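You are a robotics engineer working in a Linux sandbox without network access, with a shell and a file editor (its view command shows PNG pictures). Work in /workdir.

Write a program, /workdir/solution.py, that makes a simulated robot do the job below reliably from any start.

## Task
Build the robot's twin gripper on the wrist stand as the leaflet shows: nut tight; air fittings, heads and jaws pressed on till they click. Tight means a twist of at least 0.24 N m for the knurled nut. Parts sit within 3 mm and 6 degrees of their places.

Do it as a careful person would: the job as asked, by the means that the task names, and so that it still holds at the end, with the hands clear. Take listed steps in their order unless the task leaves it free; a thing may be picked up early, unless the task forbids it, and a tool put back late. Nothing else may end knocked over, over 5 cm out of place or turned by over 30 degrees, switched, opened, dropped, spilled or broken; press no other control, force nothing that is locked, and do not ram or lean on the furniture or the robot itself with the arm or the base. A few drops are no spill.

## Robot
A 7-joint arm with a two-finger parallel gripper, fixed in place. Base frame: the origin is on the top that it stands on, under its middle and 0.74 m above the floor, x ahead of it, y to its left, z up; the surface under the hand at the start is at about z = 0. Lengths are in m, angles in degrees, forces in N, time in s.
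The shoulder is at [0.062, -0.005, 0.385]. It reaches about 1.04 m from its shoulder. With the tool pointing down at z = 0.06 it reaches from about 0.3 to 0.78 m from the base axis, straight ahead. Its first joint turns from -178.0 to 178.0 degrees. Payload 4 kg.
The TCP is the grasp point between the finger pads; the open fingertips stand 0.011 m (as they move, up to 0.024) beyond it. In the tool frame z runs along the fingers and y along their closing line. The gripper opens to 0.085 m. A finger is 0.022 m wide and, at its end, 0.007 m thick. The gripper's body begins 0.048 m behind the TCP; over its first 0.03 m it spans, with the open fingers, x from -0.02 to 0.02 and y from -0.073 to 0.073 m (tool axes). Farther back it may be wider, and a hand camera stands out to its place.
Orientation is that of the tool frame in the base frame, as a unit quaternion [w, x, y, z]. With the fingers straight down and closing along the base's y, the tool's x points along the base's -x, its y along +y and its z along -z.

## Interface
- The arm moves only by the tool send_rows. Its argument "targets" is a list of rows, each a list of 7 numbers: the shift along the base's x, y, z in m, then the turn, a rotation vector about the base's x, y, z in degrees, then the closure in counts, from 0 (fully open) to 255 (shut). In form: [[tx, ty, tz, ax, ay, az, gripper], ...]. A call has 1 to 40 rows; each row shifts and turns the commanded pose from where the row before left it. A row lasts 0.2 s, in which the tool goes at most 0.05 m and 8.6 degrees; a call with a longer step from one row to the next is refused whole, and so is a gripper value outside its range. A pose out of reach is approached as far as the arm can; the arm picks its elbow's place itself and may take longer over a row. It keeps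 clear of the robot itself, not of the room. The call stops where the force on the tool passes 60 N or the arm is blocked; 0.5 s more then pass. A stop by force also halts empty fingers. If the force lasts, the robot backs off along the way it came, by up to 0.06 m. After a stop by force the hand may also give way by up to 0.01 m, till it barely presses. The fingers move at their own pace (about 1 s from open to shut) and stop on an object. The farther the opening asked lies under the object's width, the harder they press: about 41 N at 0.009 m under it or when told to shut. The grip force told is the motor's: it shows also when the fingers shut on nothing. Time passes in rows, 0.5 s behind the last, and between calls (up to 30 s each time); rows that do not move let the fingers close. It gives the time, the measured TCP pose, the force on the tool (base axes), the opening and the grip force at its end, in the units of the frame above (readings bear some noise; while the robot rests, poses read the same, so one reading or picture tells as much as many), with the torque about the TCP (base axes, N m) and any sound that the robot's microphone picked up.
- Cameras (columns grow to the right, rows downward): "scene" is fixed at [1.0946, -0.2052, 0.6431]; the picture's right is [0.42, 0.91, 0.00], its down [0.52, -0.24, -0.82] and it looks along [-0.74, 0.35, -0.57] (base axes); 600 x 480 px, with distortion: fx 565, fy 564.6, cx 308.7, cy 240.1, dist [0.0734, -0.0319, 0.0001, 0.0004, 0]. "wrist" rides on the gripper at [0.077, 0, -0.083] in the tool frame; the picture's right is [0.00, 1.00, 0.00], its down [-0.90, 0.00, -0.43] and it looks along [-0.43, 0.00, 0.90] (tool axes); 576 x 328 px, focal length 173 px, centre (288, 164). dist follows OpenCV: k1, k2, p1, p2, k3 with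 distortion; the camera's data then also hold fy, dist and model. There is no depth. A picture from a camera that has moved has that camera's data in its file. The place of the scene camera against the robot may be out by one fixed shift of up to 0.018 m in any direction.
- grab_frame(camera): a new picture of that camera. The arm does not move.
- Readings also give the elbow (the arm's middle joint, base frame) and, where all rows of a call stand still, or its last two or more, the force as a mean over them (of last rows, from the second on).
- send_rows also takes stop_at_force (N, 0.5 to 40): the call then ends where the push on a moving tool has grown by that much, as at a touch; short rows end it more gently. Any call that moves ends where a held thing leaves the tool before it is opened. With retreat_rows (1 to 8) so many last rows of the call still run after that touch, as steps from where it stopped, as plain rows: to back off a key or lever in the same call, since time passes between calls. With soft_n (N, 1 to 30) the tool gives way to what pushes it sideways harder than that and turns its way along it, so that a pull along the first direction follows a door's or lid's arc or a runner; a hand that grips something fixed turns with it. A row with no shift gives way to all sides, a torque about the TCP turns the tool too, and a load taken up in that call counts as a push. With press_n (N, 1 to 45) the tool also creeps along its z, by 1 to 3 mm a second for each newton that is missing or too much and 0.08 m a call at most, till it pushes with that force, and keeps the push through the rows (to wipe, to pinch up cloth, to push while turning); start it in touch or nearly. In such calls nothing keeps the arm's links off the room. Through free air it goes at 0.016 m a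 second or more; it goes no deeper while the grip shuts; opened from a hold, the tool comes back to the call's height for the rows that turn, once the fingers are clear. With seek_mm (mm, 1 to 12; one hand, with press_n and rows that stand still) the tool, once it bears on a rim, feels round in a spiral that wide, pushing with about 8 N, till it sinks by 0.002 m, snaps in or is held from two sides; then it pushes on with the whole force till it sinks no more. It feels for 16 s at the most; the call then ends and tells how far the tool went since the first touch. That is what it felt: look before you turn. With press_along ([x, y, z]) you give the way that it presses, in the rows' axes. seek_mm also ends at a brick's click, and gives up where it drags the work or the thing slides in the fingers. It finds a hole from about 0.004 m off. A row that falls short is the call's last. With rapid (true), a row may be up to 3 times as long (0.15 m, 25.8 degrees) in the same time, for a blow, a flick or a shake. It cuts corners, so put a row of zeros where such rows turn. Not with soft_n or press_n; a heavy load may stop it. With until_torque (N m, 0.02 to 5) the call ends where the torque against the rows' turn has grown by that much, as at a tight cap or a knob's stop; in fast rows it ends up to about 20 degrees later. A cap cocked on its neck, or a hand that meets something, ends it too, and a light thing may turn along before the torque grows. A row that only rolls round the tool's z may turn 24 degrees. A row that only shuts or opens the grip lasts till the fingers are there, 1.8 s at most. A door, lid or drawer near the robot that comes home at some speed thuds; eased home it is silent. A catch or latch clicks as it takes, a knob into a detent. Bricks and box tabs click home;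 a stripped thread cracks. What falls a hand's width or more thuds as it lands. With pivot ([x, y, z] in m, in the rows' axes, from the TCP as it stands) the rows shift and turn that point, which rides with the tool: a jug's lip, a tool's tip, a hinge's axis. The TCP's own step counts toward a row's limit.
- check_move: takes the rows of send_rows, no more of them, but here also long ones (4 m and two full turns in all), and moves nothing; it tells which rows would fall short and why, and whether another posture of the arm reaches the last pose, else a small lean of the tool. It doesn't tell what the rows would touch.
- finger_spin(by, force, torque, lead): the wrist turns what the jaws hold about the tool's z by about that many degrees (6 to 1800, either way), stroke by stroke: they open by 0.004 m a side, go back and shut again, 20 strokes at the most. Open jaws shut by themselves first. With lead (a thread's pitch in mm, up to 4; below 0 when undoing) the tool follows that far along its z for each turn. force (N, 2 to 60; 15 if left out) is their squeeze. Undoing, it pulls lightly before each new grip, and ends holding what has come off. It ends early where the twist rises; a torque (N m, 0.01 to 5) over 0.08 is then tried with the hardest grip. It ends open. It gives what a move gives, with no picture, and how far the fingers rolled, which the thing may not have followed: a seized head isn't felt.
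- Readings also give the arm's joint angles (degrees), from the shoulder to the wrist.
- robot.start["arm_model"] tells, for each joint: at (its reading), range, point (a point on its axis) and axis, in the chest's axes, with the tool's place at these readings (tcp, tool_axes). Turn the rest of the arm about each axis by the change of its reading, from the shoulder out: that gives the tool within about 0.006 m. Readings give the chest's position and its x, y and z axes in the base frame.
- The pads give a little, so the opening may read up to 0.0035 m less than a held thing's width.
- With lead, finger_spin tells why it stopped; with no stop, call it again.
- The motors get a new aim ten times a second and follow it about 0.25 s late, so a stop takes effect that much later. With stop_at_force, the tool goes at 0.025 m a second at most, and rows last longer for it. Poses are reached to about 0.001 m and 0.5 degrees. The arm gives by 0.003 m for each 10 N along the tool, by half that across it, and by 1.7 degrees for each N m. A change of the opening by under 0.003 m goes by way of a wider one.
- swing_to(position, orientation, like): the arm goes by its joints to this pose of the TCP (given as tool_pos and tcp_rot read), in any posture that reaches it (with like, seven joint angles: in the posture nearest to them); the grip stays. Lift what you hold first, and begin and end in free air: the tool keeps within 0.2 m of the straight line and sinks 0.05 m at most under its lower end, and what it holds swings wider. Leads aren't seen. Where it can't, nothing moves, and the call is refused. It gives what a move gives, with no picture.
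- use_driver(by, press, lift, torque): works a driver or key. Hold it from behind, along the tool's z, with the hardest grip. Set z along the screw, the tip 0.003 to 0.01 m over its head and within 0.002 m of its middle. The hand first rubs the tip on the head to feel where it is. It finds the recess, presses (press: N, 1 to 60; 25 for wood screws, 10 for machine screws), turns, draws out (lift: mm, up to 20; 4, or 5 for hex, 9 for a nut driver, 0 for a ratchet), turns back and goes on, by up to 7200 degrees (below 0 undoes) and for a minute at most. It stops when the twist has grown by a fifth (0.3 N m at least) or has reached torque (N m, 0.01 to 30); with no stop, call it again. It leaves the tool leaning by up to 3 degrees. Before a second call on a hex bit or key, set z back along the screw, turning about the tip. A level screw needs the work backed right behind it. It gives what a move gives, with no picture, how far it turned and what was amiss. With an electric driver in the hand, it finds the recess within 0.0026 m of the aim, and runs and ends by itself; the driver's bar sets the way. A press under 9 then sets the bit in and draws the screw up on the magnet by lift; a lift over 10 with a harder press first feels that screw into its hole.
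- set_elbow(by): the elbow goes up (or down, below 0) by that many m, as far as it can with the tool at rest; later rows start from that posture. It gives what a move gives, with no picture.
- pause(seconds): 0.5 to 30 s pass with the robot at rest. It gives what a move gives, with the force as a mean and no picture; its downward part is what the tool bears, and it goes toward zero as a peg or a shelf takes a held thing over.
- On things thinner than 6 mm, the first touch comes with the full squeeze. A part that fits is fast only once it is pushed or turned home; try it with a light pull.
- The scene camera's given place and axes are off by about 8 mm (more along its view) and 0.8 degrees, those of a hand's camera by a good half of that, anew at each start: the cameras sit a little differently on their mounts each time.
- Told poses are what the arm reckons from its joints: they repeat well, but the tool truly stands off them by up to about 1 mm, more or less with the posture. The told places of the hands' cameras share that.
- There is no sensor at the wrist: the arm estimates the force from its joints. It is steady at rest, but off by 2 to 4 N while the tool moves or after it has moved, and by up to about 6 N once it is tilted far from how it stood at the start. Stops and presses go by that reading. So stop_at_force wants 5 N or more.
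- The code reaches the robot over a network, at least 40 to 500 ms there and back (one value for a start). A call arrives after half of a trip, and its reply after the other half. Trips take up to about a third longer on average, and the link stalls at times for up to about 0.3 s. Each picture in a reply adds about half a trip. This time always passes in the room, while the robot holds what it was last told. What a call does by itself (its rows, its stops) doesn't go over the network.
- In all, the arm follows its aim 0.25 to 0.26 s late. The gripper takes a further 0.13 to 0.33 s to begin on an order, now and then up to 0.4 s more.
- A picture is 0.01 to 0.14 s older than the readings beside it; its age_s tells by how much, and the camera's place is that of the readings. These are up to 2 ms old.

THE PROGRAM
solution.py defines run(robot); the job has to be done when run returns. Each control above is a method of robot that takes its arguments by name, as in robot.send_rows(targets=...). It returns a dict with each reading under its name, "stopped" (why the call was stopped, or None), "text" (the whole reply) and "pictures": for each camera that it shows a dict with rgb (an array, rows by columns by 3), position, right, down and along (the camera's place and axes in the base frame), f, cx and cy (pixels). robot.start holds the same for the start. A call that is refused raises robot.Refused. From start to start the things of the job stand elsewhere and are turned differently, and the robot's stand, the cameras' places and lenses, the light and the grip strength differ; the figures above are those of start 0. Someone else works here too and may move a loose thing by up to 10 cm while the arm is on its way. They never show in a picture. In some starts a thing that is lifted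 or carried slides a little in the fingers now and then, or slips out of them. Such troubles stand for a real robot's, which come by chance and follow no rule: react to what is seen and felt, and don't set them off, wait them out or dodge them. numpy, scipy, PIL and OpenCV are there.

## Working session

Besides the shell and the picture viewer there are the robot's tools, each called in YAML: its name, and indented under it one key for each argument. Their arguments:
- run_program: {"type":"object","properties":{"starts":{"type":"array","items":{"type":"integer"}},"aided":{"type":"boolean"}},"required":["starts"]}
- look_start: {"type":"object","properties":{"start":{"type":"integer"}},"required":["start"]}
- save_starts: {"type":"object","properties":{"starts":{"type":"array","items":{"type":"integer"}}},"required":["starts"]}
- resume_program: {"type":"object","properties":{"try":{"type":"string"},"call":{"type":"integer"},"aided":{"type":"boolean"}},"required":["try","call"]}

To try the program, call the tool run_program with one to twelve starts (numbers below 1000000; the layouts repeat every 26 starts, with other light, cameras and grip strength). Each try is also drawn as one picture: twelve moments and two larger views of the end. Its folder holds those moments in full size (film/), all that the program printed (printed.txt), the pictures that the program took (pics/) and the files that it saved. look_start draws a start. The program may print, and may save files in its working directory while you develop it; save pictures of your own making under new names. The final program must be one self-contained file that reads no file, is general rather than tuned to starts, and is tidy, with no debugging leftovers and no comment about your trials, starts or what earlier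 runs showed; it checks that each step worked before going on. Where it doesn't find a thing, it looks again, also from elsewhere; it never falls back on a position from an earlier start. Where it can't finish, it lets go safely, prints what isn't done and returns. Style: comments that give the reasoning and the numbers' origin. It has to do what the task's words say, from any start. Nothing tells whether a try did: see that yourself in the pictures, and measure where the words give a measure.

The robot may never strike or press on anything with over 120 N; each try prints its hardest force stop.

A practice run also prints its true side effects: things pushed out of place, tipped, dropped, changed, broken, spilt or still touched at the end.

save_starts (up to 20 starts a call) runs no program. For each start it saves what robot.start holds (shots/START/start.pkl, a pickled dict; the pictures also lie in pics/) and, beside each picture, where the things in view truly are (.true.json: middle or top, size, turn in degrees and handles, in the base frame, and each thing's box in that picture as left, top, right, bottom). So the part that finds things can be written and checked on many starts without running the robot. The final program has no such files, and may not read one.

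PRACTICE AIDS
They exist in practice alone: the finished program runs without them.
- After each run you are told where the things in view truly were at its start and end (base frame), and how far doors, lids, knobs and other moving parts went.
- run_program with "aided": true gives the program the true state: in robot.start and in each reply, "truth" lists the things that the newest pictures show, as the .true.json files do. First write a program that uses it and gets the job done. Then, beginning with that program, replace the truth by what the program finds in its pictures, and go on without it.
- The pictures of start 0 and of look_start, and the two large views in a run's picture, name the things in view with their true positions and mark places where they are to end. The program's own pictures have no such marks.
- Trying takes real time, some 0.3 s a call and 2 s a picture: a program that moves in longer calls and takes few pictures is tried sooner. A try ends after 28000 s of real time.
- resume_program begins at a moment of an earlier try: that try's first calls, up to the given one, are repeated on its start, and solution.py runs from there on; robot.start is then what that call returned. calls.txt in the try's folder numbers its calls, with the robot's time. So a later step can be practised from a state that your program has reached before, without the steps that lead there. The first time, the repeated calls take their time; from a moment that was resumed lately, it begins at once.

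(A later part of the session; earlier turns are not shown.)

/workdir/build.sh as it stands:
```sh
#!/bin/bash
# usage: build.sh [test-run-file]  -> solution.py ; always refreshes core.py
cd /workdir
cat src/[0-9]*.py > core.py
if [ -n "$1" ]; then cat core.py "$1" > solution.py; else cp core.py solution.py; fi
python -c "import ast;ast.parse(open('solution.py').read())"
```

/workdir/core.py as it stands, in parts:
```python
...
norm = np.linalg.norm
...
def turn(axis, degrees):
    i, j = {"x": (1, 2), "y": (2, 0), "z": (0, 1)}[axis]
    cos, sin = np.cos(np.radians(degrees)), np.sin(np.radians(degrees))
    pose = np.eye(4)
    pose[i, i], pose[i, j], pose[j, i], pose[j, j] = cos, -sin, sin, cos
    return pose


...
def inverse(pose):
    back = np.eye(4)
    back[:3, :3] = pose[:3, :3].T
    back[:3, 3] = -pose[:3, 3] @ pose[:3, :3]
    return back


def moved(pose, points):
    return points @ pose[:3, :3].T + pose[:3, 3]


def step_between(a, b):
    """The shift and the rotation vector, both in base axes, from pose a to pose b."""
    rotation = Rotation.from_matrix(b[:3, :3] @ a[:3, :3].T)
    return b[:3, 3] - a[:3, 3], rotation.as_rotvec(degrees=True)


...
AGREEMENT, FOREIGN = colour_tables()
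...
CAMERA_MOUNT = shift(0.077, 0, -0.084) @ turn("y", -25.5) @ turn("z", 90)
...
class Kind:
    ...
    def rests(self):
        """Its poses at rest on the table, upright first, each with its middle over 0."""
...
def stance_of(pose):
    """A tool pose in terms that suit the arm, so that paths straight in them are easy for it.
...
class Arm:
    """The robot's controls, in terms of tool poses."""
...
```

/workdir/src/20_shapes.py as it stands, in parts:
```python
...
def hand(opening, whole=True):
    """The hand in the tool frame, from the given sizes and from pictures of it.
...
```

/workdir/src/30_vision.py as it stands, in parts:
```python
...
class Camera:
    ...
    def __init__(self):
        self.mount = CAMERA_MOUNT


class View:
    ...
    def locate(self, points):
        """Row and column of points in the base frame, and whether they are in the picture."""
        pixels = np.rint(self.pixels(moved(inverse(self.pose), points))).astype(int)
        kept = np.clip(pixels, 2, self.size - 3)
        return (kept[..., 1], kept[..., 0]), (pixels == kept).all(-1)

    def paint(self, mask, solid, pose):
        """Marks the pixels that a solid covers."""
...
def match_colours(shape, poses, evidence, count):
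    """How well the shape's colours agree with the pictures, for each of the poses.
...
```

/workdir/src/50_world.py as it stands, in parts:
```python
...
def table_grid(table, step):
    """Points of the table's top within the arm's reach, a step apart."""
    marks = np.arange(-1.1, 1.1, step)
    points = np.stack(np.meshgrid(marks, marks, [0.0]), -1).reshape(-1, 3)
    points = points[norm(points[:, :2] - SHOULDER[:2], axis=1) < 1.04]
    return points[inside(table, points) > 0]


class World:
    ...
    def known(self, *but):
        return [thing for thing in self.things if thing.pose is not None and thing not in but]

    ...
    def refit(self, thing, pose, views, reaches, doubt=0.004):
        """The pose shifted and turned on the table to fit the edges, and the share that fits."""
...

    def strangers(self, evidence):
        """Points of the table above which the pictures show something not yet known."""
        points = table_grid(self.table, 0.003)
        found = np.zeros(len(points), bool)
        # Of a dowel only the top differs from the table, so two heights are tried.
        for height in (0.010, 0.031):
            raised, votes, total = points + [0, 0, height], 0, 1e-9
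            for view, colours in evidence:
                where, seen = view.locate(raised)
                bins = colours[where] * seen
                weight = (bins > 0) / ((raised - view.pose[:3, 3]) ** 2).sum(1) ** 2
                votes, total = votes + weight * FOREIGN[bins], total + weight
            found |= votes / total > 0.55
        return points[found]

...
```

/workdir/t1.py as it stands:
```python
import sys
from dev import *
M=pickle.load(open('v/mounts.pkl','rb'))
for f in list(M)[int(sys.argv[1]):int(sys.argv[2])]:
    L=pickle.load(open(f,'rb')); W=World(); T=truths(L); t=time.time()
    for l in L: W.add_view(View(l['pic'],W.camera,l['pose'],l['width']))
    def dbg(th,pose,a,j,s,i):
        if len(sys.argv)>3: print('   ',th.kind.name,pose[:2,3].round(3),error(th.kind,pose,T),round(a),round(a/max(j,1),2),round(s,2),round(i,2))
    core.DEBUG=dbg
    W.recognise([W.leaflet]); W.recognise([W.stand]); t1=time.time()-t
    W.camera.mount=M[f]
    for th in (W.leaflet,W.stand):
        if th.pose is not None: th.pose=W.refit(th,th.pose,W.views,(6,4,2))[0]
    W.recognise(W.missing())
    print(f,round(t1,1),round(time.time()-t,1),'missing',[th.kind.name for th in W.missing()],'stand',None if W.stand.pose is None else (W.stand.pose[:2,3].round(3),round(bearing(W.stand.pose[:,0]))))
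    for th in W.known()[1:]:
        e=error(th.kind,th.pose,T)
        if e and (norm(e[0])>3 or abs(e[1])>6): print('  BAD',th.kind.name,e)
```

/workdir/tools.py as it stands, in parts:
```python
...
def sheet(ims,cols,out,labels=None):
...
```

```bash
cd /workdir; cat tools.py; cat src/old/c2.py; ls runs runs/013_start104 shots/0 shots/0/pics
```

```text
import numpy as np, pickle, cv2
from PIL import Image, ImageDraw
np.set_printoptions(precision=4,suppress=True,linewidth=200)
def proj(w,P):
    X=(np.atleast_2d(P)-w['position'])@np.array([w['right'],w['down'],w['along']]).T
    return np.c_[w['f']*X[:,0]/X[:,2]+w['cx'],w['f']*X[:,1]/X[:,2]+w['cy']]
def crop(rgb,uv,half,s,gain=None):
    im=Image.fromarray(rgb).crop((int(uv[0])-half,int(uv[1])-half,int(uv[0])+half,int(uv[1])+half)).resize((2*half*s,2*half*s),Image.BICUBIC)
    if gain: im=Image.fromarray(np.clip((np.asarray(im)/255.)**gain*255,0,255).astype(np.uint8))
    return im
def sheet(ims,cols,out,labels=None):
    ims=[Image.fromarray(i) if isinstance(i,np.ndarray) else i for i in ims]
    w=max(i.width for i in ims);h=max(i.height for i in ims)
    W=Image.new('RGB',(w*cols,h*((len(ims)+cols-1)//cols)))
    for j,im in enumerate(ims):
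        W.paste(im,(j%cols*w,j//cols*h))
        if labels: ImageDraw.Draw(W).text((j%cols*w+3,j//cols*h+2),str(labels[j]),fill=(255,255,0))
    W.save(out)
import pickle
def run(robot):
    arm=Arm(robot)
    def swivel():
        ew=elbow_and_wrist(arm.pose)
        if ew is None: return None
        e,w=ew; o=(w-SHOULDER)/norm(w-SHOULDER)
        a=e-SHOULDER; a-=a@o*o; b=np.array(arm.reply['elbow'])-SHOULDER; b-=b@o*o
        return round(float(np.degrees(np.arctan2(np.cross(a,b)@o,a@b))))
    def rep(tag,st=None): print(tag,st,arm.joints,'sw',swivel(),'t',arm.reply['t'],((arm.pose-arm.aim)[:3,3]*1000).round(1))
    def go(t,sw=8):
        a=arm.stance(); t=np.array(t,float)
        rep(list(t.round(2).tolist()),arm.follow(paced([pose_of(a+(t-a)*u) for u in np.linspace(0,1,20)],0.04,sw)))
    def swing(t):
        T=pose_of(np.array(t,float)); e,w=elbow_and_wrist(T)
        q2=angle_of((e-SHOULDER)[2]/UPPER_ARM); q4=angle_of((e-SHOULDER)@(w-e)/UPPER_ARM/FOREARM)
        like=[t[0],q2,0,q4,0,180-q2-q4+t[4],t[5]]
        x,y,z,w_=Rotation.from_matrix(T[:3,:3]).as_quat()
        try:
            arm.note(robot.swing_to(position=T[:3,3].tolist(),orientation=[w_,x,y,z],like=[float(v) for v in like])); arm.aim=T; rep('swing '+str(np.round(like)))
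        except robot.Refused as e: print(e)
    swing([-10,.48,.32,0,0,-140])
    swing([-10,.48,.32,0,0,0])
    go([-10,.48,.12,0,0,0]); go([-60,.48,.12,0,0,0]); go([-60,.68,.12,0,0,0]); go([-60,.3,.12,0,0,0]); go([-10,.3,.12,0,0,0]); go([-30,.48,.12,0,0,0])
    swing([-30,.48,.12,0,0,0])
    go([-30,.48,.12,0,0,45]); go([-30,.48,.12,0,0,45]);go([-30,.48,.12,0,0,90]); go([-30,.48,.12,0,0,140])
    for k in range(2):
        arm.note(robot.set_elbow(by=0.3)); rep('elbow')
    swing([-30,.48,.12,0,0,140]); go([-30,.48,.10,0,0,140]); go([-30,.48,.16,0,0,140]); go([-10,.6,.16,0,0,140]); go([-30,.48,.12,0,0,0]); go([-30,.48,.12,0,0,-140])
    swing([-30,.48,.12,0,0,0])
    go([-30,.48,.12,40,0,0]); go([-30,.48,.12,-40,0,0]); go([-30,.48,.12,0,-45,0]); go([-30,.6,.12,0,35,0]); go([-30,.35,.12,30,0,90]); go([-30,.7,.12,0,-45,0])
runs:
002_start1
004_start3
005_start13
006_start13
007_start13
008_start39
008_start65
009_start13
010_start0
011_start0
011_start1
012_start0
013_start104
013_start105
013_start106
013_start107
013_start108
013_start109
013_start110
013_start111
013_start112
013_start113
013_start114
013_start116

runs/013_start104:
calls.txt
film
film.png
log.pkl
pics
printed.txt
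solution.py

shots/0:
pics
start.pkl

shots/0/pics:
000_scene.json
000_scene.png
000_scene.true.json
000_wrist.json
000_wrist.png
000_wrist.true.json
```

View /workdir/start0/pics/000_scene.png

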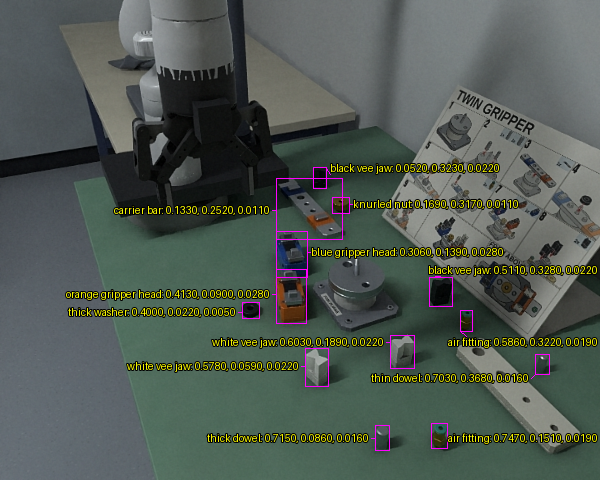

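View /workdir/start0/pics/000_wrist.png

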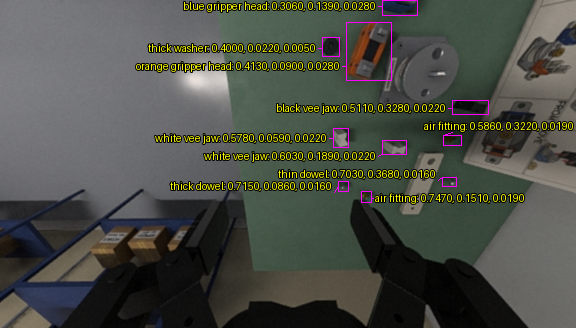

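```bash
cd /workdir && export OMP_NUM_THREADS=1 && python - <<'E'
import re
s=open('src/50_world.py').read()
a=s.index('    def strangers(self'); 
new='''    def strangers(self, evidence, points):
        """Those points of the table above which the pictures show something not yet known."""
        found = np.zeros(len(points), bool)
        # Of a dowel only the top differs from the table, so two heights are tried.
        for height in (0.010, 0.031):
            raised, votes, total = points + [0, 0, height], 0, 1e-9
            for view, colours in evidence:
                where, seen = view.locate(raised)
                bins = colours[where] * seen
                weight = (bins > 0) / ((raised - view.pose[:3, 3]) ** 2).sum(1) ** 2
                votes, total = votes + weight * FOREIGN[bins], total + weight
            found |= votes / total > 0.55
        return points[found]

    def guesses(self, kind, rest, seeds, evidence):
        """Poses of a kind, resting so over the seeds, in the order that its colours suit."""
        shape = kind.shape
        footprint = np.ptp(moved(rest, shape.corners)[:, :2], axis=0)
        step = np.clip(footprint.min() / 4, 0.003, 0.025)
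        seeds = seeds[np.unique(np.rint(seeds / step), axis=0, return_index=True)[1]]
        period = kind.period if abs(rest[2, 2]) > 0.99 else 360
        swing = min(np.degrees(step / footprint.max()) * 3, 30)
        yaws = np.arange(0, period, swing) if period > 15 else np.zeros(1)
        moves = np.array(list(itertools.product((-step, 0, step), (-step, 0, step),
                                                (-swing, 0, swing) if period > 15 else (0,))))

        def poses_at(spots):
            turns, which = np.unique(spots[:, 2], return_inverse=True)
            poses = np.array([turn("z", yaw) @ rest for yaw in turns])[which]
            poses[:, :2, 3] += spots[:, :2]
            return poses

        def ranked(spots, count):
            """The spots whose colours agree at all, the best first."""
            scores = np.concatenate([match_colours(shape, poses_at(batch), evidence, count)[0]
                                     for batch in np.array_split(spots, len(spots) // 2000 + 1)])
            return spots[np.argsort(-scores)[:max(1, (scores > 5).sum())]]

        spots = ranked(np.column_stack([np.repeat(seeds[:, :2], len(yaws), 0),
                                        np.tile(yaws, len(seeds))]), 60)
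        while len(spots):
            best = ranked(spots[:60], 300)[:3]
            for scale in (1 / 2, 1 / 2, 1 / 4, 1 / 8):
                best = ranked((best[:, None] + moves * scale).reshape(-1, 3), 300)[:1]
            yield poses_at(best)[0]
            spots = spots[norm(spots[:, :2] - best[0, :2], axis=1) > max(shape.radius, 0.03)]

    def recognise(self, things, fallen=False):
        """Looks for these things in the pictures at hand. `fallen`: not only upright."""
        seeds, found = table_grid(self.table, 0.003), {}
        while True:
            evidence = [self.evidence(view) for view in self.views]
            seeds = self.strangers(evidence, seeds)
            wanted = {thing.kind: thing for thing in things if thing.pose is None}
            if not wanted or not len(seeds):
                return
            for kind in wanted.keys() - found.keys():
                found[kind] = max(
                    (self.judge(wanted[kind], pose, evidence)
                     for rest in kind.rests()[:None if fallen else 1]
                     for pose in itertools.islice(self.guesses(kind, rest, seeds, evidence), 3)),
                    key=lambda verdict: verdict[0])
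            # What explains the most pixels goes first: a small shape can hide in a big thing.
            best = wanted[max(found, key=lambda kind: found[kind][0])]
            score, pose = found.pop(best.kind)
            if score <= 0:
                return
            best.pose = pose
            found = {kind: (score, pose) for kind, (score, pose) in found.items()
                     if norm(moved(pose, kind.shape.middle) - best.middle)
                     > kind.shape.radius + best.kind.shape.radius + 0.02}

    def judge(self, thing, pose, evidence):
        """Fits a guess to the edges. Returns its score, 0 unless all bears it out, and pose."""
        shape = thing.kind.shape
        sums = np.array([match_colours(shape, pose[None], [one], 300)[:, 0] for one in evidence])
        if sums[:, 0].sum() < max(0.1 * sums[:, 1].sum(), 5):
            return 0, pose
        best = [evidence[i] for i in np.argsort(-sums[:, 1])[:4] if sums[i, 1] > 0]
        pose, share = self.refit(thing, pose, [view for view, _ in best], (4, 2.5, 1.5))
        agreement, judged, _ = match_colours(shape, pose[None], evidence, 600)[:, 0]
        in_sight = (sums[:, 1] / sums[:, 2]).max()
        spill = spill_over(shape, pose, best)
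        DEBUG(thing, pose, agreement, judged, share, in_sight, spill)
        good = (judged > 20 and in_sight > 0.3 and agreement > 0.3 * judged and share > 0.4
                and spill < 0.35)
        return agreement * share * good, pose


def DEBUG(*a): pass
'''
open('src/50_world.py','w').write(s[:a]+new)
s=open('src/30_vision.py').read().rstrip()+'''


def spill_over(shape, pose, evidence):
    """The share of the pixels around the shape that aren't table: high if it's part of more."""
    around = []
    for view, colours in evidence:
        mask = np.zeros(colours.shape, np.uint8)
        view.paint(mask, shape, pose)
        ring = cv2.dilate(mask, np.ones((11, 11))) > cv2.dilate(mask, np.ones((5, 5)))
        around.append(colours[ring & (colours > 0)])
    around = np.concatenate(around)
    return FOREIGN[around].sum() / (len(around) + 1)


'''
open('src/30_vision.py','w').write(s)
s=open('t1.py').read()
s=s.replace("def dbg(th,pose,a,j,s,i):","def dbg(th,pose,a,j,s,i,sp):").replace("round(i,2))","round(i,2),round(sp,2))")
open('t1.py','w').write(s)
E
./build.sh && python t1.py 0 1 v; cat runs/012_start0/printed.txt | cut -c1-170
```

```text
    leaflet [0.445 0.492] None 8121 0.78 0.42 0.34 0.08
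    leaflet [0.214 0.524] None 4003 0.43 0.2 0.44 0.2
    wrist stand [0.449 0.197] None 10624 0.98 0.48 1.0 0.03
    wrist stand [0.692 0.282] None 214 0.04 0.13 1.0 0.12
    thin dowel [0.608 0.183] ([-95.1, -185.4], 0) 144 0.95 0.33 1.0 0.26
    thin dowel [0.378 0.103] ([-325.5, -265.3], 0) 140 0.95 0.44 1.0 0.73
    thin dowel [0.433 0.09 ] ([-270.1, -277.8], 0) 137 0.99 0.45 1.0 0.99
    carrier bar [0.133 0.252] ([-0.0, 0.1], -0.5) 1326 0.69 0.81 0.94 0.01
    carrier bar [0.751 0.298] ([618.2, 46.2], 179.1) 628 0.22 0.34 1.0 0.05
    carrier bar [-0.005  0.245] ([-138.0, -7.1], -176.3) 360 0.69 0.48 0.5 0.17
    air fitting [0.747 0.151] ([0.3, -0.2], 0) 152 0.85 0.79 1.0 0.0
    air fitting [0.586 0.322] ([-0.5, -0.2], 0) 127 0.82 0.82 1.0 0.0
    air fitting [0.18  0.319] ([-406.4, -3.2], 0) 47 0.39 0.5 1.0 0.25
    thick washer [0.401 0.021] ([0.7, -0.6], 0) 375 0.77 0.84 1.0 0.0
    thick washer [0.313 0.148] ([-87.4, 126.3], 0) 142 0.51 0.45 1.0 0.76
    thick washer [0.379 0.106] ([-20.7, 84.1], 0) 149 0.32 0.51 1.0 0.61
    black vee jaw [0.405 0.023] ([-105.6, -305.1], 23.5) 242 0.38 0.4 1.0 0.0
    black vee jaw [0.39  0.101] ([-121.2, -227.1], 73.6) 227 0.37 0.44 1.0 0.72
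    black vee jaw [0.426 0.09 ] ([-85.3, -238.2], -86.1) 166 0.27 0.5 1.0 0.95
    orange gripper head [0.413 0.09 ] ([0.4, 0.2], -0.4) 2103 0.66 0.76 1.0 0.05
    dowel holder [0.721 0.3  ] None 2636 0.99 0.97 1.0 0.0
    dowel holder [0.076 0.249] None 334 0.3 0.37 0.83 0.16
    dowel holder [0.804 0.301] None 666 0.3 0.46 1.0 0.11
    blue gripper head [0.306 0.139] ([-0.1, -0.4], 0.1) 1498 0.74 0.72 1.0 0.04
    blue gripper head [0.033 0.24 ] ([-272.9, 100.6], 29.1) 69 0.23 0.31 0.53 0.28
    white vee jaw [0.578 0.059] ([0.3, -0.4], 0.0) 570 0.97 0.83 1.0 0.0
    white vee jaw [0.603 0.189] ([-0.3, 0.0], 0.2) 604 0.95 0.87 1.0 0.0
    white vee jaw [0.641 0.284] ([38.3, 94.9], -88.6) 458 1.0 0.32 1.0 0.4
    knurled nut [0.169 0.317] ([0.1, -0.2], 0) 222 0.89 0.94 1.0 0.04
    knurled nut [-0.066  0.475] ([-235.5, 157.6], 0) 11 0.64 0.1 0.44 0.14
    knurled nut [-0.102  0.454] ([-270.5, 136.8], 0) 10 0.75 0.0 0.32 0.13
    thick dowel [0.606 0.183] ([-109.2, 96.5], 0) 217 0.94 0.46 1.0 0.2
    thick dowel [0.587 0.06 ] ([-127.6, -26.5], 0) 204 0.95 0.41 1.0 0.19
    thick dowel [0.432 0.09 ] ([-283.2, 3.9], 0) 193 0.89 0.51 1.0 0.98
    thick washer [0.401 0.021] ([0.7, -0.6], 0) 375 0.77 0.84 1.0 0.0
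    thick washer [0.313 0.148] ([-87.4, 126.3], 0) 142 0.51 0.45 1.0 0.76
    thick washer [0.262 0.157] ([-138.2, 135.3], 0) 117 0.47 0.55 1.0 0.52
    black vee jaw [0.405 0.025] ([-106.2, -303.0], 45.9) 241 0.38 0.4 1.0 0.01
    black vee jaw [0.051 0.324] ([-0.8, 1.1], -0.6) 171 0.74 0.72 1.0 0.01
    black vee jaw [0.317 0.139] ([-193.7, -189.0], -75.4) 108 0.23 0.47 1.0 0.83
    blue gripper head [0.306 0.139] ([-0.2, -0.4], 0.2) 1487 0.74 0.71 1.0 0.0
    blue gripper head [0.033 0.24 ] ([-272.9, 100.6], 29.1) 69 0.23 0.31 0.53 0.28
    black vee jaw [0.405 0.025] ([-106.2, -303.0], 45.9) 241 0.38 0.4 1.0 0.01
    black vee jaw [0.051 0.324] ([-0.8, 1.1], -0.6) 171 0.74 0.72 1.0 0.0
    black vee jaw [0.317 0.139] ([-193.7, -189.0], -75.4) 108 0.23 0.47 1.0 0.83
    knurled nut [0.169 0.317] ([0.1, -0.2], 0) 222 0.89 0.94 1.0 0.0
    knurled nut [-0.066  0.475] ([-235.5, 157.6], 0) 11 0.64 0.1 0.44 0.14
    knurled nut [-0.102  0.454] ([-270.5, 136.8], 0) 10 0.75 0.0 0.32 0.13
    thin dowel [0.59  0.058] ([-113.3, -310.1], 0) 126 0.94 0.43 1.0 0.29
    thin dowel [0.714 0.085] ([10.5, -283.0], 0) 114 0.74 0.63 1.0 0.0
    thin dowel [0.412 0.032] ([-291.1, -336.4], 0) 104 0.75 0.38 1.0 0.24
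    thick dowel [0.587 0.06 ] ([-127.6, -26.5], 0) 204 0.95 0.41 1.0 0.19
    thick dowel [0.407 0.025] ([-307.6, -60.8], 0) 153 0.69 0.49 1.0 0.1
    thick dowel [0.715 0.085] ([-0.4, -0.7], 0) 152 0.66 0.79 1.0 0.0
    white vee jaw [0.578 0.059] ([0.3, -0.4], 0.0) 570 0.97 0.83 1.0 0.0
    white vee jaw [-0.07   0.473] ([-673.5, 284.4], -24.4) 7 0.43 0.09 0.26 0.17
    white vee jaw [-0.101  0.452] ([-704.4, 262.7], -19.8) 4 0.28 0.03 0.23 0.05
    black vee jaw [-0.072  0.47 ] ([-124.3, 147.0], 9.8) 11 0.66 0.09 0.31 0.17
    black vee jaw [-0.098  0.448] ([-150.1, 124.8], 13.3) 8 0.41 0.06 0.29 0.04
    black vee jaw [-0.052  0.484] ([-104.4, 161.2], -34.2) 9 0.48 0.07 0.32 0.1
    thin dowel [0.704 0.369] ([0.5, 0.9], 0) 49 0.54 0.71 1.0 0.0
    thin dowel [-0.036  0.47 ] ([-738.8, 102.5], 0) 6 0.62 0.0 0.71 0.12
    thin dowel [-0.064  0.473] ([-767.3, 104.7], 0) 6 0.97 0.18 0.41 0.19
    air fitting [0.586 0.322] ([-0.5, -0.2], 0) 127 0.82 0.82 1.0 0.0
    air fitting [-0.052  0.464] ([-638.0, 142.4], 0) 4 0.45 0.1 0.51 0.15
runs/013_start104/log.pkl 1.0 5.7 missing ['black vee jaw'] stand (array([0.45 , 0.195]), 0)
swing [ -10.   27.    0.   87.    0.   66. -140.] None [-10.4, 27.4, -0.5, 86.8, 0.4, 65.9, -140.0] sw 2 t 3.0 [-0.5 -0.1 -0.3]
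swing [-10.  27.   0.  87.   0.  66.   0.] None [-11.2, 27.4, -1.5, 86.8, 0.7, 65.8, -0.4] sw 2 t 10.9 [-0.1 -0.1 -0.5]
[-10.0, 0.48, 0.12, 0.0, 0.0, 0.0] None [-10.7, 44.7, -0.8, 99.3, 0.9, 36.1, -0.6] sw 2 t 13.1 [0.2 0.3 0.1]
[-60.0, 0.48, 0.12, 0.0, 0.0, 0.0] None [-55.2, 44.7, 7.7, 99.6, -9.3, 36.3, 8.2] sw -4 t 16.3 [ 0.1 -0.3  0. ]
[-60.0, 0.68, 0.12, 0.0, 0.0, 0.0] None [-57.0, 67.3, 9.6, 44.7, -9.5, 68.6, 4.2] sw -6 t 18.7 [-0.1  0.1  0.1]
[-60.0, 0.3, 0.12, 0.0, 0.0, 0.0] None [-56.9, 33.2, 4.4, 134.3, -11.1, 12.6, 11.4] sw -1 t 21.7 [0.2 0.5 0.1]
[-10.0, 0.3, 0.12, 0.0, 0.0, 0.0] None [-8.5, 33.4, 2.0, 134.0, -4.2, 12.9, 4.2] sw 0 t 24.1 [-0.1  0.5 -0.2]
[-30.0, 0.48, 0.12, 0.0, 0.0, 0.0] None [-26.3, 44.6, 5.9, 99.5, -7.1, 36.3, 6.4] sw -3 t 26.3 [ 0.  -0.2  0.2]
swing [-30.  45.   0.  99.   0.  36.   0.] None [-30.0, 44.6, 0.1, 99.6, 0.0, 35.8, 0.3] sw 1 t 27.5 [-0.1  0.1  0.3]
[-30.0, 0.48, 0.12, 0.0, 0.0, 45.0] None [-37.4, 45.4, -11.4, 99.4, 13.9, 36.5, 33.0] sw 10 t 29.7 [-0.1  0.6  0. ]
[-30.0, 0.48, 0.12, 0.0, 0.0, 45.0] None [-37.4, 45.4, -11.4, 99.4, 13.8, 36.4, 32.9] sw 10 t 30.5 [-0.1  0.5  0. ]
[-30.0, 0.48, 0.12, 0.0, 0.0, 90.0] None [-44.7, 47.4, -23.0, 99.0, 27.4, 39.1, 67.1] sw 18 t 32.7 [ 0.1 -0.2  0. ]
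[-30.0, 0.48, 0.12, 0.0, 0.0, 140.0] None [-51.9, 50.9, -35.3, 98.7, 40.6, 43.7, 106.3] sw 28 t 35.1 [-0.2 -0.1 -0.2]
elbow None [-41.0, 46.2, -17.0, 99.2, 20.4, 37.4, 122.7] sw 14 t 36.7 [-0.1 -0.  -0.2]
elbow None [-34.5, 45.0, -6.8, 99.5, 8.2, 35.9, 133.1] sw 6 t 38.1 [-0.2  0.1 -0.4]
swing [-30.  45.   0.  99.   0.  36. 140.] None [-30.4, 44.6, -0.4, 99.6, 0.6, 35.6, 139.6] sw 2 t 39.3 [-0.3 -0.  -0.3]
[-30.0, 0.48, 0.1, 0.0, 0.0, 140.0] None [-30.6, 47.0, -0.6, 99.8, 0.9, 33.1, 139.4] sw 2 t 40.3 [-0.2 -0.  -0.5]
[-30.0, 0.48, 0.16, 0.0, 0.0, 140.0] None [-31.1, 40.3, -1.4, 98.5, 1.4, 41.0, 138.9] sw 2 t 41.7 [ 0.  -0.   0.2]
[-10.0, 0.6, 0.16, 0.0, 0.0, 140.0] None [-12.7, 53.0, -5.4, 70.0, 5.3, 57.1, 136.6] sw 6 t 44.0 [-0.1  0.2 -0.3]
[-30.0, 0.48, 0.12, 0.0, 0.0, 0.0] None [-9.5, 48.1, 32.8, 100.6, -36.9, 42.4, 31.9] sw -23 t 49.1 [ 0.   0.  -0.1]
[-30.0, 0.48, 0.12, 0.0, 0.0, -140.0] None [6.0, 60.6, 62.9, 101.0, -62.3, 60.9, -89.7] sw -51 t 53.7 [0.3 0.4 0. ]
swing [-30.  45.   0.  99.   0.  36.   0.] None [-29.9, 44.6, 0.3, 99.5, -0.1, 35.8, 0.3] sw 1 t 59.0 [ 0.5 -0.4  0.3]
[-30.0, 0.48, 0.12, 40.0, 0.0, 0.0] None [-51.3, 59.9, -34.5, 98.6, -21.6, 29.9, 21.2] sw 31 t 61.2 [ 0.6 -0.1  0.1]
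[-30.0, 0.48, 0.12, -40.0, 0.0, 0.0] None [-7.5, 58.2, 36.2, 100.4, 20.3, 29.7, -19.1] sw -29 t 64.4 [0.8 0.1 0.6]
[-30.0, 0.48, 0.12, 0.0, -45.0, 0.0] None [-23.5, 55.6, 10.2, 99.8, 15.3, -20.9, -21.0] sw -7 t 67.0 [-0.1  0.6  0.3]
[-30.0, 0.6, 0.12, 0.0, 35.0, 0.0] None [-34.9, 61.9, -9.8, 71.1, 7.3, 82.6, -5.4] sw 10 t 70.1 [ 0.9 -0.2  0.6]
[-30.0, 0.35, 0.12, 30.0, 0.0, 90.0] None [-62.3, 54.8, -46.9, 124.2, 28.7, 13.8, 62.5] sw 38 t 73.9 [-0.1 -0.1  0.3]
[-30.0, 0.7, 0.12, 0.0, -45.0, 0.0] None [-30.0, 79.1, 0.3, 34.6, -0.8, 21.5, 0.6] sw 3 t 78.6 [ 0.2 -0.7 -1.7]
```

```bash
cd /workdir && python - <<'E'
from dev import *
for n in (0,3,7,12,21,33):
    s=pickle.load(open(f'shots/{n}/start.pkl','rb'))
    class R: start=s
    a=Arm(R); w=s['pictures']['wrist']; sc=s['pictures']['scene']
    C=np.eye(4); C[:3,:3]=np.array([w['right'],w['down'],w['along']]).T; C[:3,3]=w['position']
    print(n,[k for k in w if k!='rgb'],w['f'],w['cx'],w['cy'],w['rgb'].shape,step_between(CAMERA_MOUNT,inverse(a.pose)@C), a.pose[:3,3], stance_of(a.pose).round(2), a.joints)
print([k for k in sc])
E
```

```text
0 ['position', 'right', 'down', 'along', 'f', 'cx', 'cy', 'age_s'] 172.9 288.0 164.0 (328, 576, 3) (array([ 0.0009,  0.0003, -0.0004]), array([0.0368, 0.0342, 0.0389])) [ 0.5395 -0.0636  0.3246] [  -7.56    0.48    0.32    0.     -0.   -172.44] [23.5, 33.8, 51.5, 86.9, -27.2, 72.4, -148.5]
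3 ['position', 'right', 'down', 'along', 'f', 'cx', 'cy', 'age_s'] 172.9 288.0 164.0 (328, 576, 3) (array([ 0.0007, -0.0006,  0.    ]), array([-0.0909,  0.0445, -0.0234])) [ 0.5413 -0.0494  0.3446] [  -5.86    0.48    0.34    0.     -0.   -174.14] [24.5, 32.2, 50.5, 84.7, -25.2, 75.0, -151.8]
7 ['position', 'right', 'down', 'along', 'f', 'cx', 'cy', 'age_s'] 172.9 288.0 164.0 (328, 576, 3) (array([-0.0007, -0.0005, -0.0002]), array([-0.0212,  0.0137,  0.0529])) [0.4196 0.3451 0.3308] [ 43.82   0.5    0.33   0.    -0.   136.18] [37.5, 29.7, -9.9, 81.5, 5.3, 69.3, 131.9]
12 ['position', 'right', 'down', 'along', 'f', 'cx', 'cy', 'age_s'] 172.9 288.0 164.0 (328, 576, 3) (array([ 0.0008,  0.001 , -0.0004]), array([ 0.009 , -0.1254,  0.096 ])) [0.5366 0.0917 0.3074] [ 10.9    0.48   0.31  -0.02  -0.11 169.1 ] [-20.2, 39.5, -54.3, 85.9, 33.0, 71.5, 141.6]
21 ['position', 'right', 'down', 'along', 'f', 'cx', 'cy', 'age_s'] 172.9 288.0 164.0 (328, 576, 3) (array([ 0.0006, -0.0011, -0.0003]), array([-0.0796, -0.0299, -0.1142])) [0.5394 0.2582 0.3115] [ 28.31   0.54   0.31   0.    -0.   151.69] [13.5, 39.1, -27.6, 72.5, 17.8, 72.6, 138.9]
33 ['position', 'right', 'down', 'along', 'f', 'cx', 'cy', 'age_s'] 172.9 288.0 164.0 (328, 576, 3) (array([-0.0015,  0.0009, -0.    ]), array([-0.0336, -0.0818,  0.0869])) [0.4533 0.3003 0.3879] [ 37.35   0.49   0.39   0.02  -0.16 142.54] [29.6, 27.1, -12.5, 75.2, 5.8, 78.2, 137.9]
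['position', 'right', 'down', 'along', 'f', 'cx', 'cy', 'fy', 'dist', 'model', 'age_s', 'rgb']
```

```bash
cd /workdir && export OMP_NUM_THREADS=1 && python - <<'E'
s=open('src/50_world.py').read()
s=s.replace('''        good = (judged > 20 and in_sight > 0.3 and agreement > 0.3 * judged and share > 0.4
                and spill < 0.35)
''','''        # Right guesses meet over 0.7 of their edges and wrong ones about half. A camera that
        # isn't calibrated yet is a few pixels off, but only the two biggest things need it.
        needed = 0.6 if self.camera.calibrated and thing is not self.leaflet else 0.3
        good = (judged > 20 and in_sight > 0.3 and agreement > 0.4 * judged and share > needed
                and spill < 0.2)
''')
open('src/50_world.py','w').write(s)
s=open('src/30_vision.py').read()
s=s.replace("        self.mount = CAMERA_MOUNT\n","        self.mount = CAMERA_MOUNT\n        self.calibrated = False\n")
open('src/30_vision.py','w').write(s)
s=open('t1.py').read()
s=s.replace("W.camera.mount=M[f]","W.camera.mount=M[f]; W.camera.calibrated=True")
open('t1.py','w').write(s)
E
./build.sh && (python t1.py 0 6 > /tmp/a & python t1.py 6 12 > /tmp/b; wait; cat /tmp/a /tmp/b)
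```

```text
runs/013_start104/log.pkl 1.0 6.0 missing ['black vee jaw'] stand (array([0.45 , 0.195]), 0)
runs/013_start105/log.pkl 0.9 12.6 missing ['leaflet', 'wrist stand', 'dowel holder', 'thick dowel', 'thin dowel', 'thick washer', 'air fitting', 'air fitting', 'orange gripper head', 'black vee jaw', 'white vee jaw', 'white vee jaw'] stand None
runs/013_start106/log.pkl 1.1 5.6 missing ['air fitting'] stand (array([0.301, 0.244]), 0)
runs/013_start107/log.pkl 0.9 8.8 missing ['leaflet', 'dowel holder', 'thick dowel', 'thin dowel', 'air fitting', 'white vee jaw', 'white vee jaw'] stand (array([ 0.401, -0.155]), 0)
runs/013_start108/log.pkl 1.0 8.3 missing ['leaflet', 'dowel holder', 'thin dowel', 'black vee jaw', 'black vee jaw', 'white vee jaw', 'white vee jaw'] stand (array([ 0.456, -0.109]), 135)
runs/013_start109/log.pkl 1.0 4.6 missing [] stand (array([0.4  , 0.245]), -180)
  BAD white vee jaw ([1.5, 2.1], -7.4)
runs/013_start110/log.pkl 1.0 5.5 missing [] stand (array([ 0.456, -0.11 ]), 135)
runs/013_start111/log.pkl 1.0 5.6 missing [] stand (array([0.35 , 0.245]), 0)
runs/013_start112/log.pkl 1.0 10.0 missing [] stand (array([0.4  , 0.245]), 0)
  BAD black vee jaw ([0.2, -0.8], -8.0)
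runs/013_start113/log.pkl 0.9 4.7 missing ['black vee jaw'] stand (array([0.315, 0.462]), 45)
runs/013_start114/log.pkl 1.0 7.4 missing ['knurled nut', 'black vee jaw', 'white vee jaw'] stand (array([0.55 , 0.205]), 180)
runs/013_start116/log.pkl 0.9 4.8 missing [] stand (array([0.499, 0.045]), 0)
```

```bash
cd /workdir && export OMP_NUM_THREADS=1 && python t1.py 3 5 v | grep -E "leaflet|stand|holder" | head -40; python - <<'E'
from dev import *
ims=[]
for n in (105,107,108):
    L=pickle.load(open(f'runs/013_start{n}/log.pkl','rb'))
    print(n,[(l['tag'],l['pose'][:3,3].round(2)) for l in L])
    ims+= [Image.fromarray(l['pic']['rgb']).resize((384,219)) for l in L[:4]]
sheet(ims,4,'v/a.png')
E
```

```text
    leaflet [0.417 0.163] None 4520 0.57 0.42 0.29 0.24
    leaflet [0.142 0.099] None 2082 0.48 0.32 0.11 0.37
    wrist stand [ 0.4   -0.155] None 7090 0.99 0.74 1.0 0.01
    wrist stand [0.448 0.089] None 1580 0.57 0.43 0.93 0.68
    wrist stand [0.294 0.07 ] None 1135 0.42 0.29 0.78 0.43
    leaflet [0.417 0.164] None 4474 0.57 0.42 0.29 0.24
    leaflet [0.142 0.094] None 1966 0.48 0.37 0.11 0.42
    dowel holder [0.331 0.082] None 1743 0.96 0.52 0.99 0.49
    dowel holder [0.417 0.087] None 1520 0.86 0.65 1.0 0.6
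    dowel holder [0.249 0.077] None 1338 0.89 0.55 0.89 0.32
    leaflet [0.417 0.164] None 4474 0.57 0.42 0.29 0.23
    leaflet [0.142 0.094] None 1966 0.48 0.37 0.11 0.42
    leaflet [0.417 0.164] None 4474 0.57 0.42 0.29 0.24
    leaflet [0.142 0.094] None 1966 0.48 0.37 0.11 0.43
    dowel holder [0.331 0.082] None 1743 0.96 0.52 0.99 0.49
    dowel holder [0.417 0.087] None 1514 0.86 0.65 1.0 0.61
    dowel holder [0.249 0.077] None 1338 0.89 0.55 0.89 0.33
runs/013_start107/log.pkl 1.1 10.7 missing ['leaflet', 'dowel holder', 'thick dowel', 'thin dowel', 'air fitting', 'white vee jaw', 'white vee jaw'] stand (array([ 0.401, -0.155]), 0)
    leaflet [0.6   0.166] None 4124 0.69 0.28 0.33 0.36
    leaflet [0.429 0.349] None 2090 0.49 0.24 0.33 0.3
    leaflet [ 0.533 -0.09 ] None -1345 -0.1 0.17 0.52 0.37
    wrist stand [ 0.453 -0.115] None 4696 0.93 0.42 1.0 0.09
    wrist stand [0.582 0.1  ] None 1187 0.77 0.29 0.89 0.56
    wrist stand [0.504 0.182] None 1112 0.73 0.24 0.86 0.52
    leaflet [0.617 0.151] None 4686 0.79 0.79 0.33 0.22
    leaflet [0.435 0.333] None 1698 0.37 0.24 0.33 0.27
    dowel holder [0.518 0.151] None 1157 0.98 0.66 1.0 0.56
    dowel holder [0.583 0.088] None 961 0.92 0.63 1.0 0.61
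    dowel holder [0.462 0.204] None 1019 0.94 0.58 1.0 0.48
    leaflet [0.617 0.151] None 4686 0.79 0.79 0.33 0.22
    leaflet [0.435 0.333] None 1698 0.37 0.24 0.33 0.28
    dowel holder [0.518 0.151] None 1157 0.98 0.66 1.0 0.56
    dowel holder [0.583 0.088] None 961 0.92 0.63 1.0 0.61
    dowel holder [0.462 0.204] None 1019 0.94 0.58 1.0 0.48
runs/013_start108/log.pkl 1.2 9.8 missing ['leaflet', 'dowel holder', 'thin dowel', 'black vee jaw', 'black vee jaw', 'white vee jaw', 'white vee jaw'] stand (array([ 0.456, -0.109]), 135)
105 [('pan', array([0.21, 0.46, 0.33])), ('pan', array([0.21, 0.46, 0.33])), ('pan', array([0.21, 0.46, 0.33])), ('pan', array([0.21, 0.46, 0.33]))]
107 [('pan', array([ 0.3 , -0.38,  0.33])), ('pan', array([ 0.3 , -0.38,  0.33])), ('pan', array([ 0.3 , -0.38,  0.33])), ('pan', array([ 0.3 , -0.38,  0.33]))]
108 [('pan', array([ 0.21, -0.36,  0.33])), ('pan', array([ 0.21, -0.36,  0.33])), ('pan', array([ 0.21, -0.36,  0.33])), ('pan', array([ 0.21, -0.36,  0.33]))]
```

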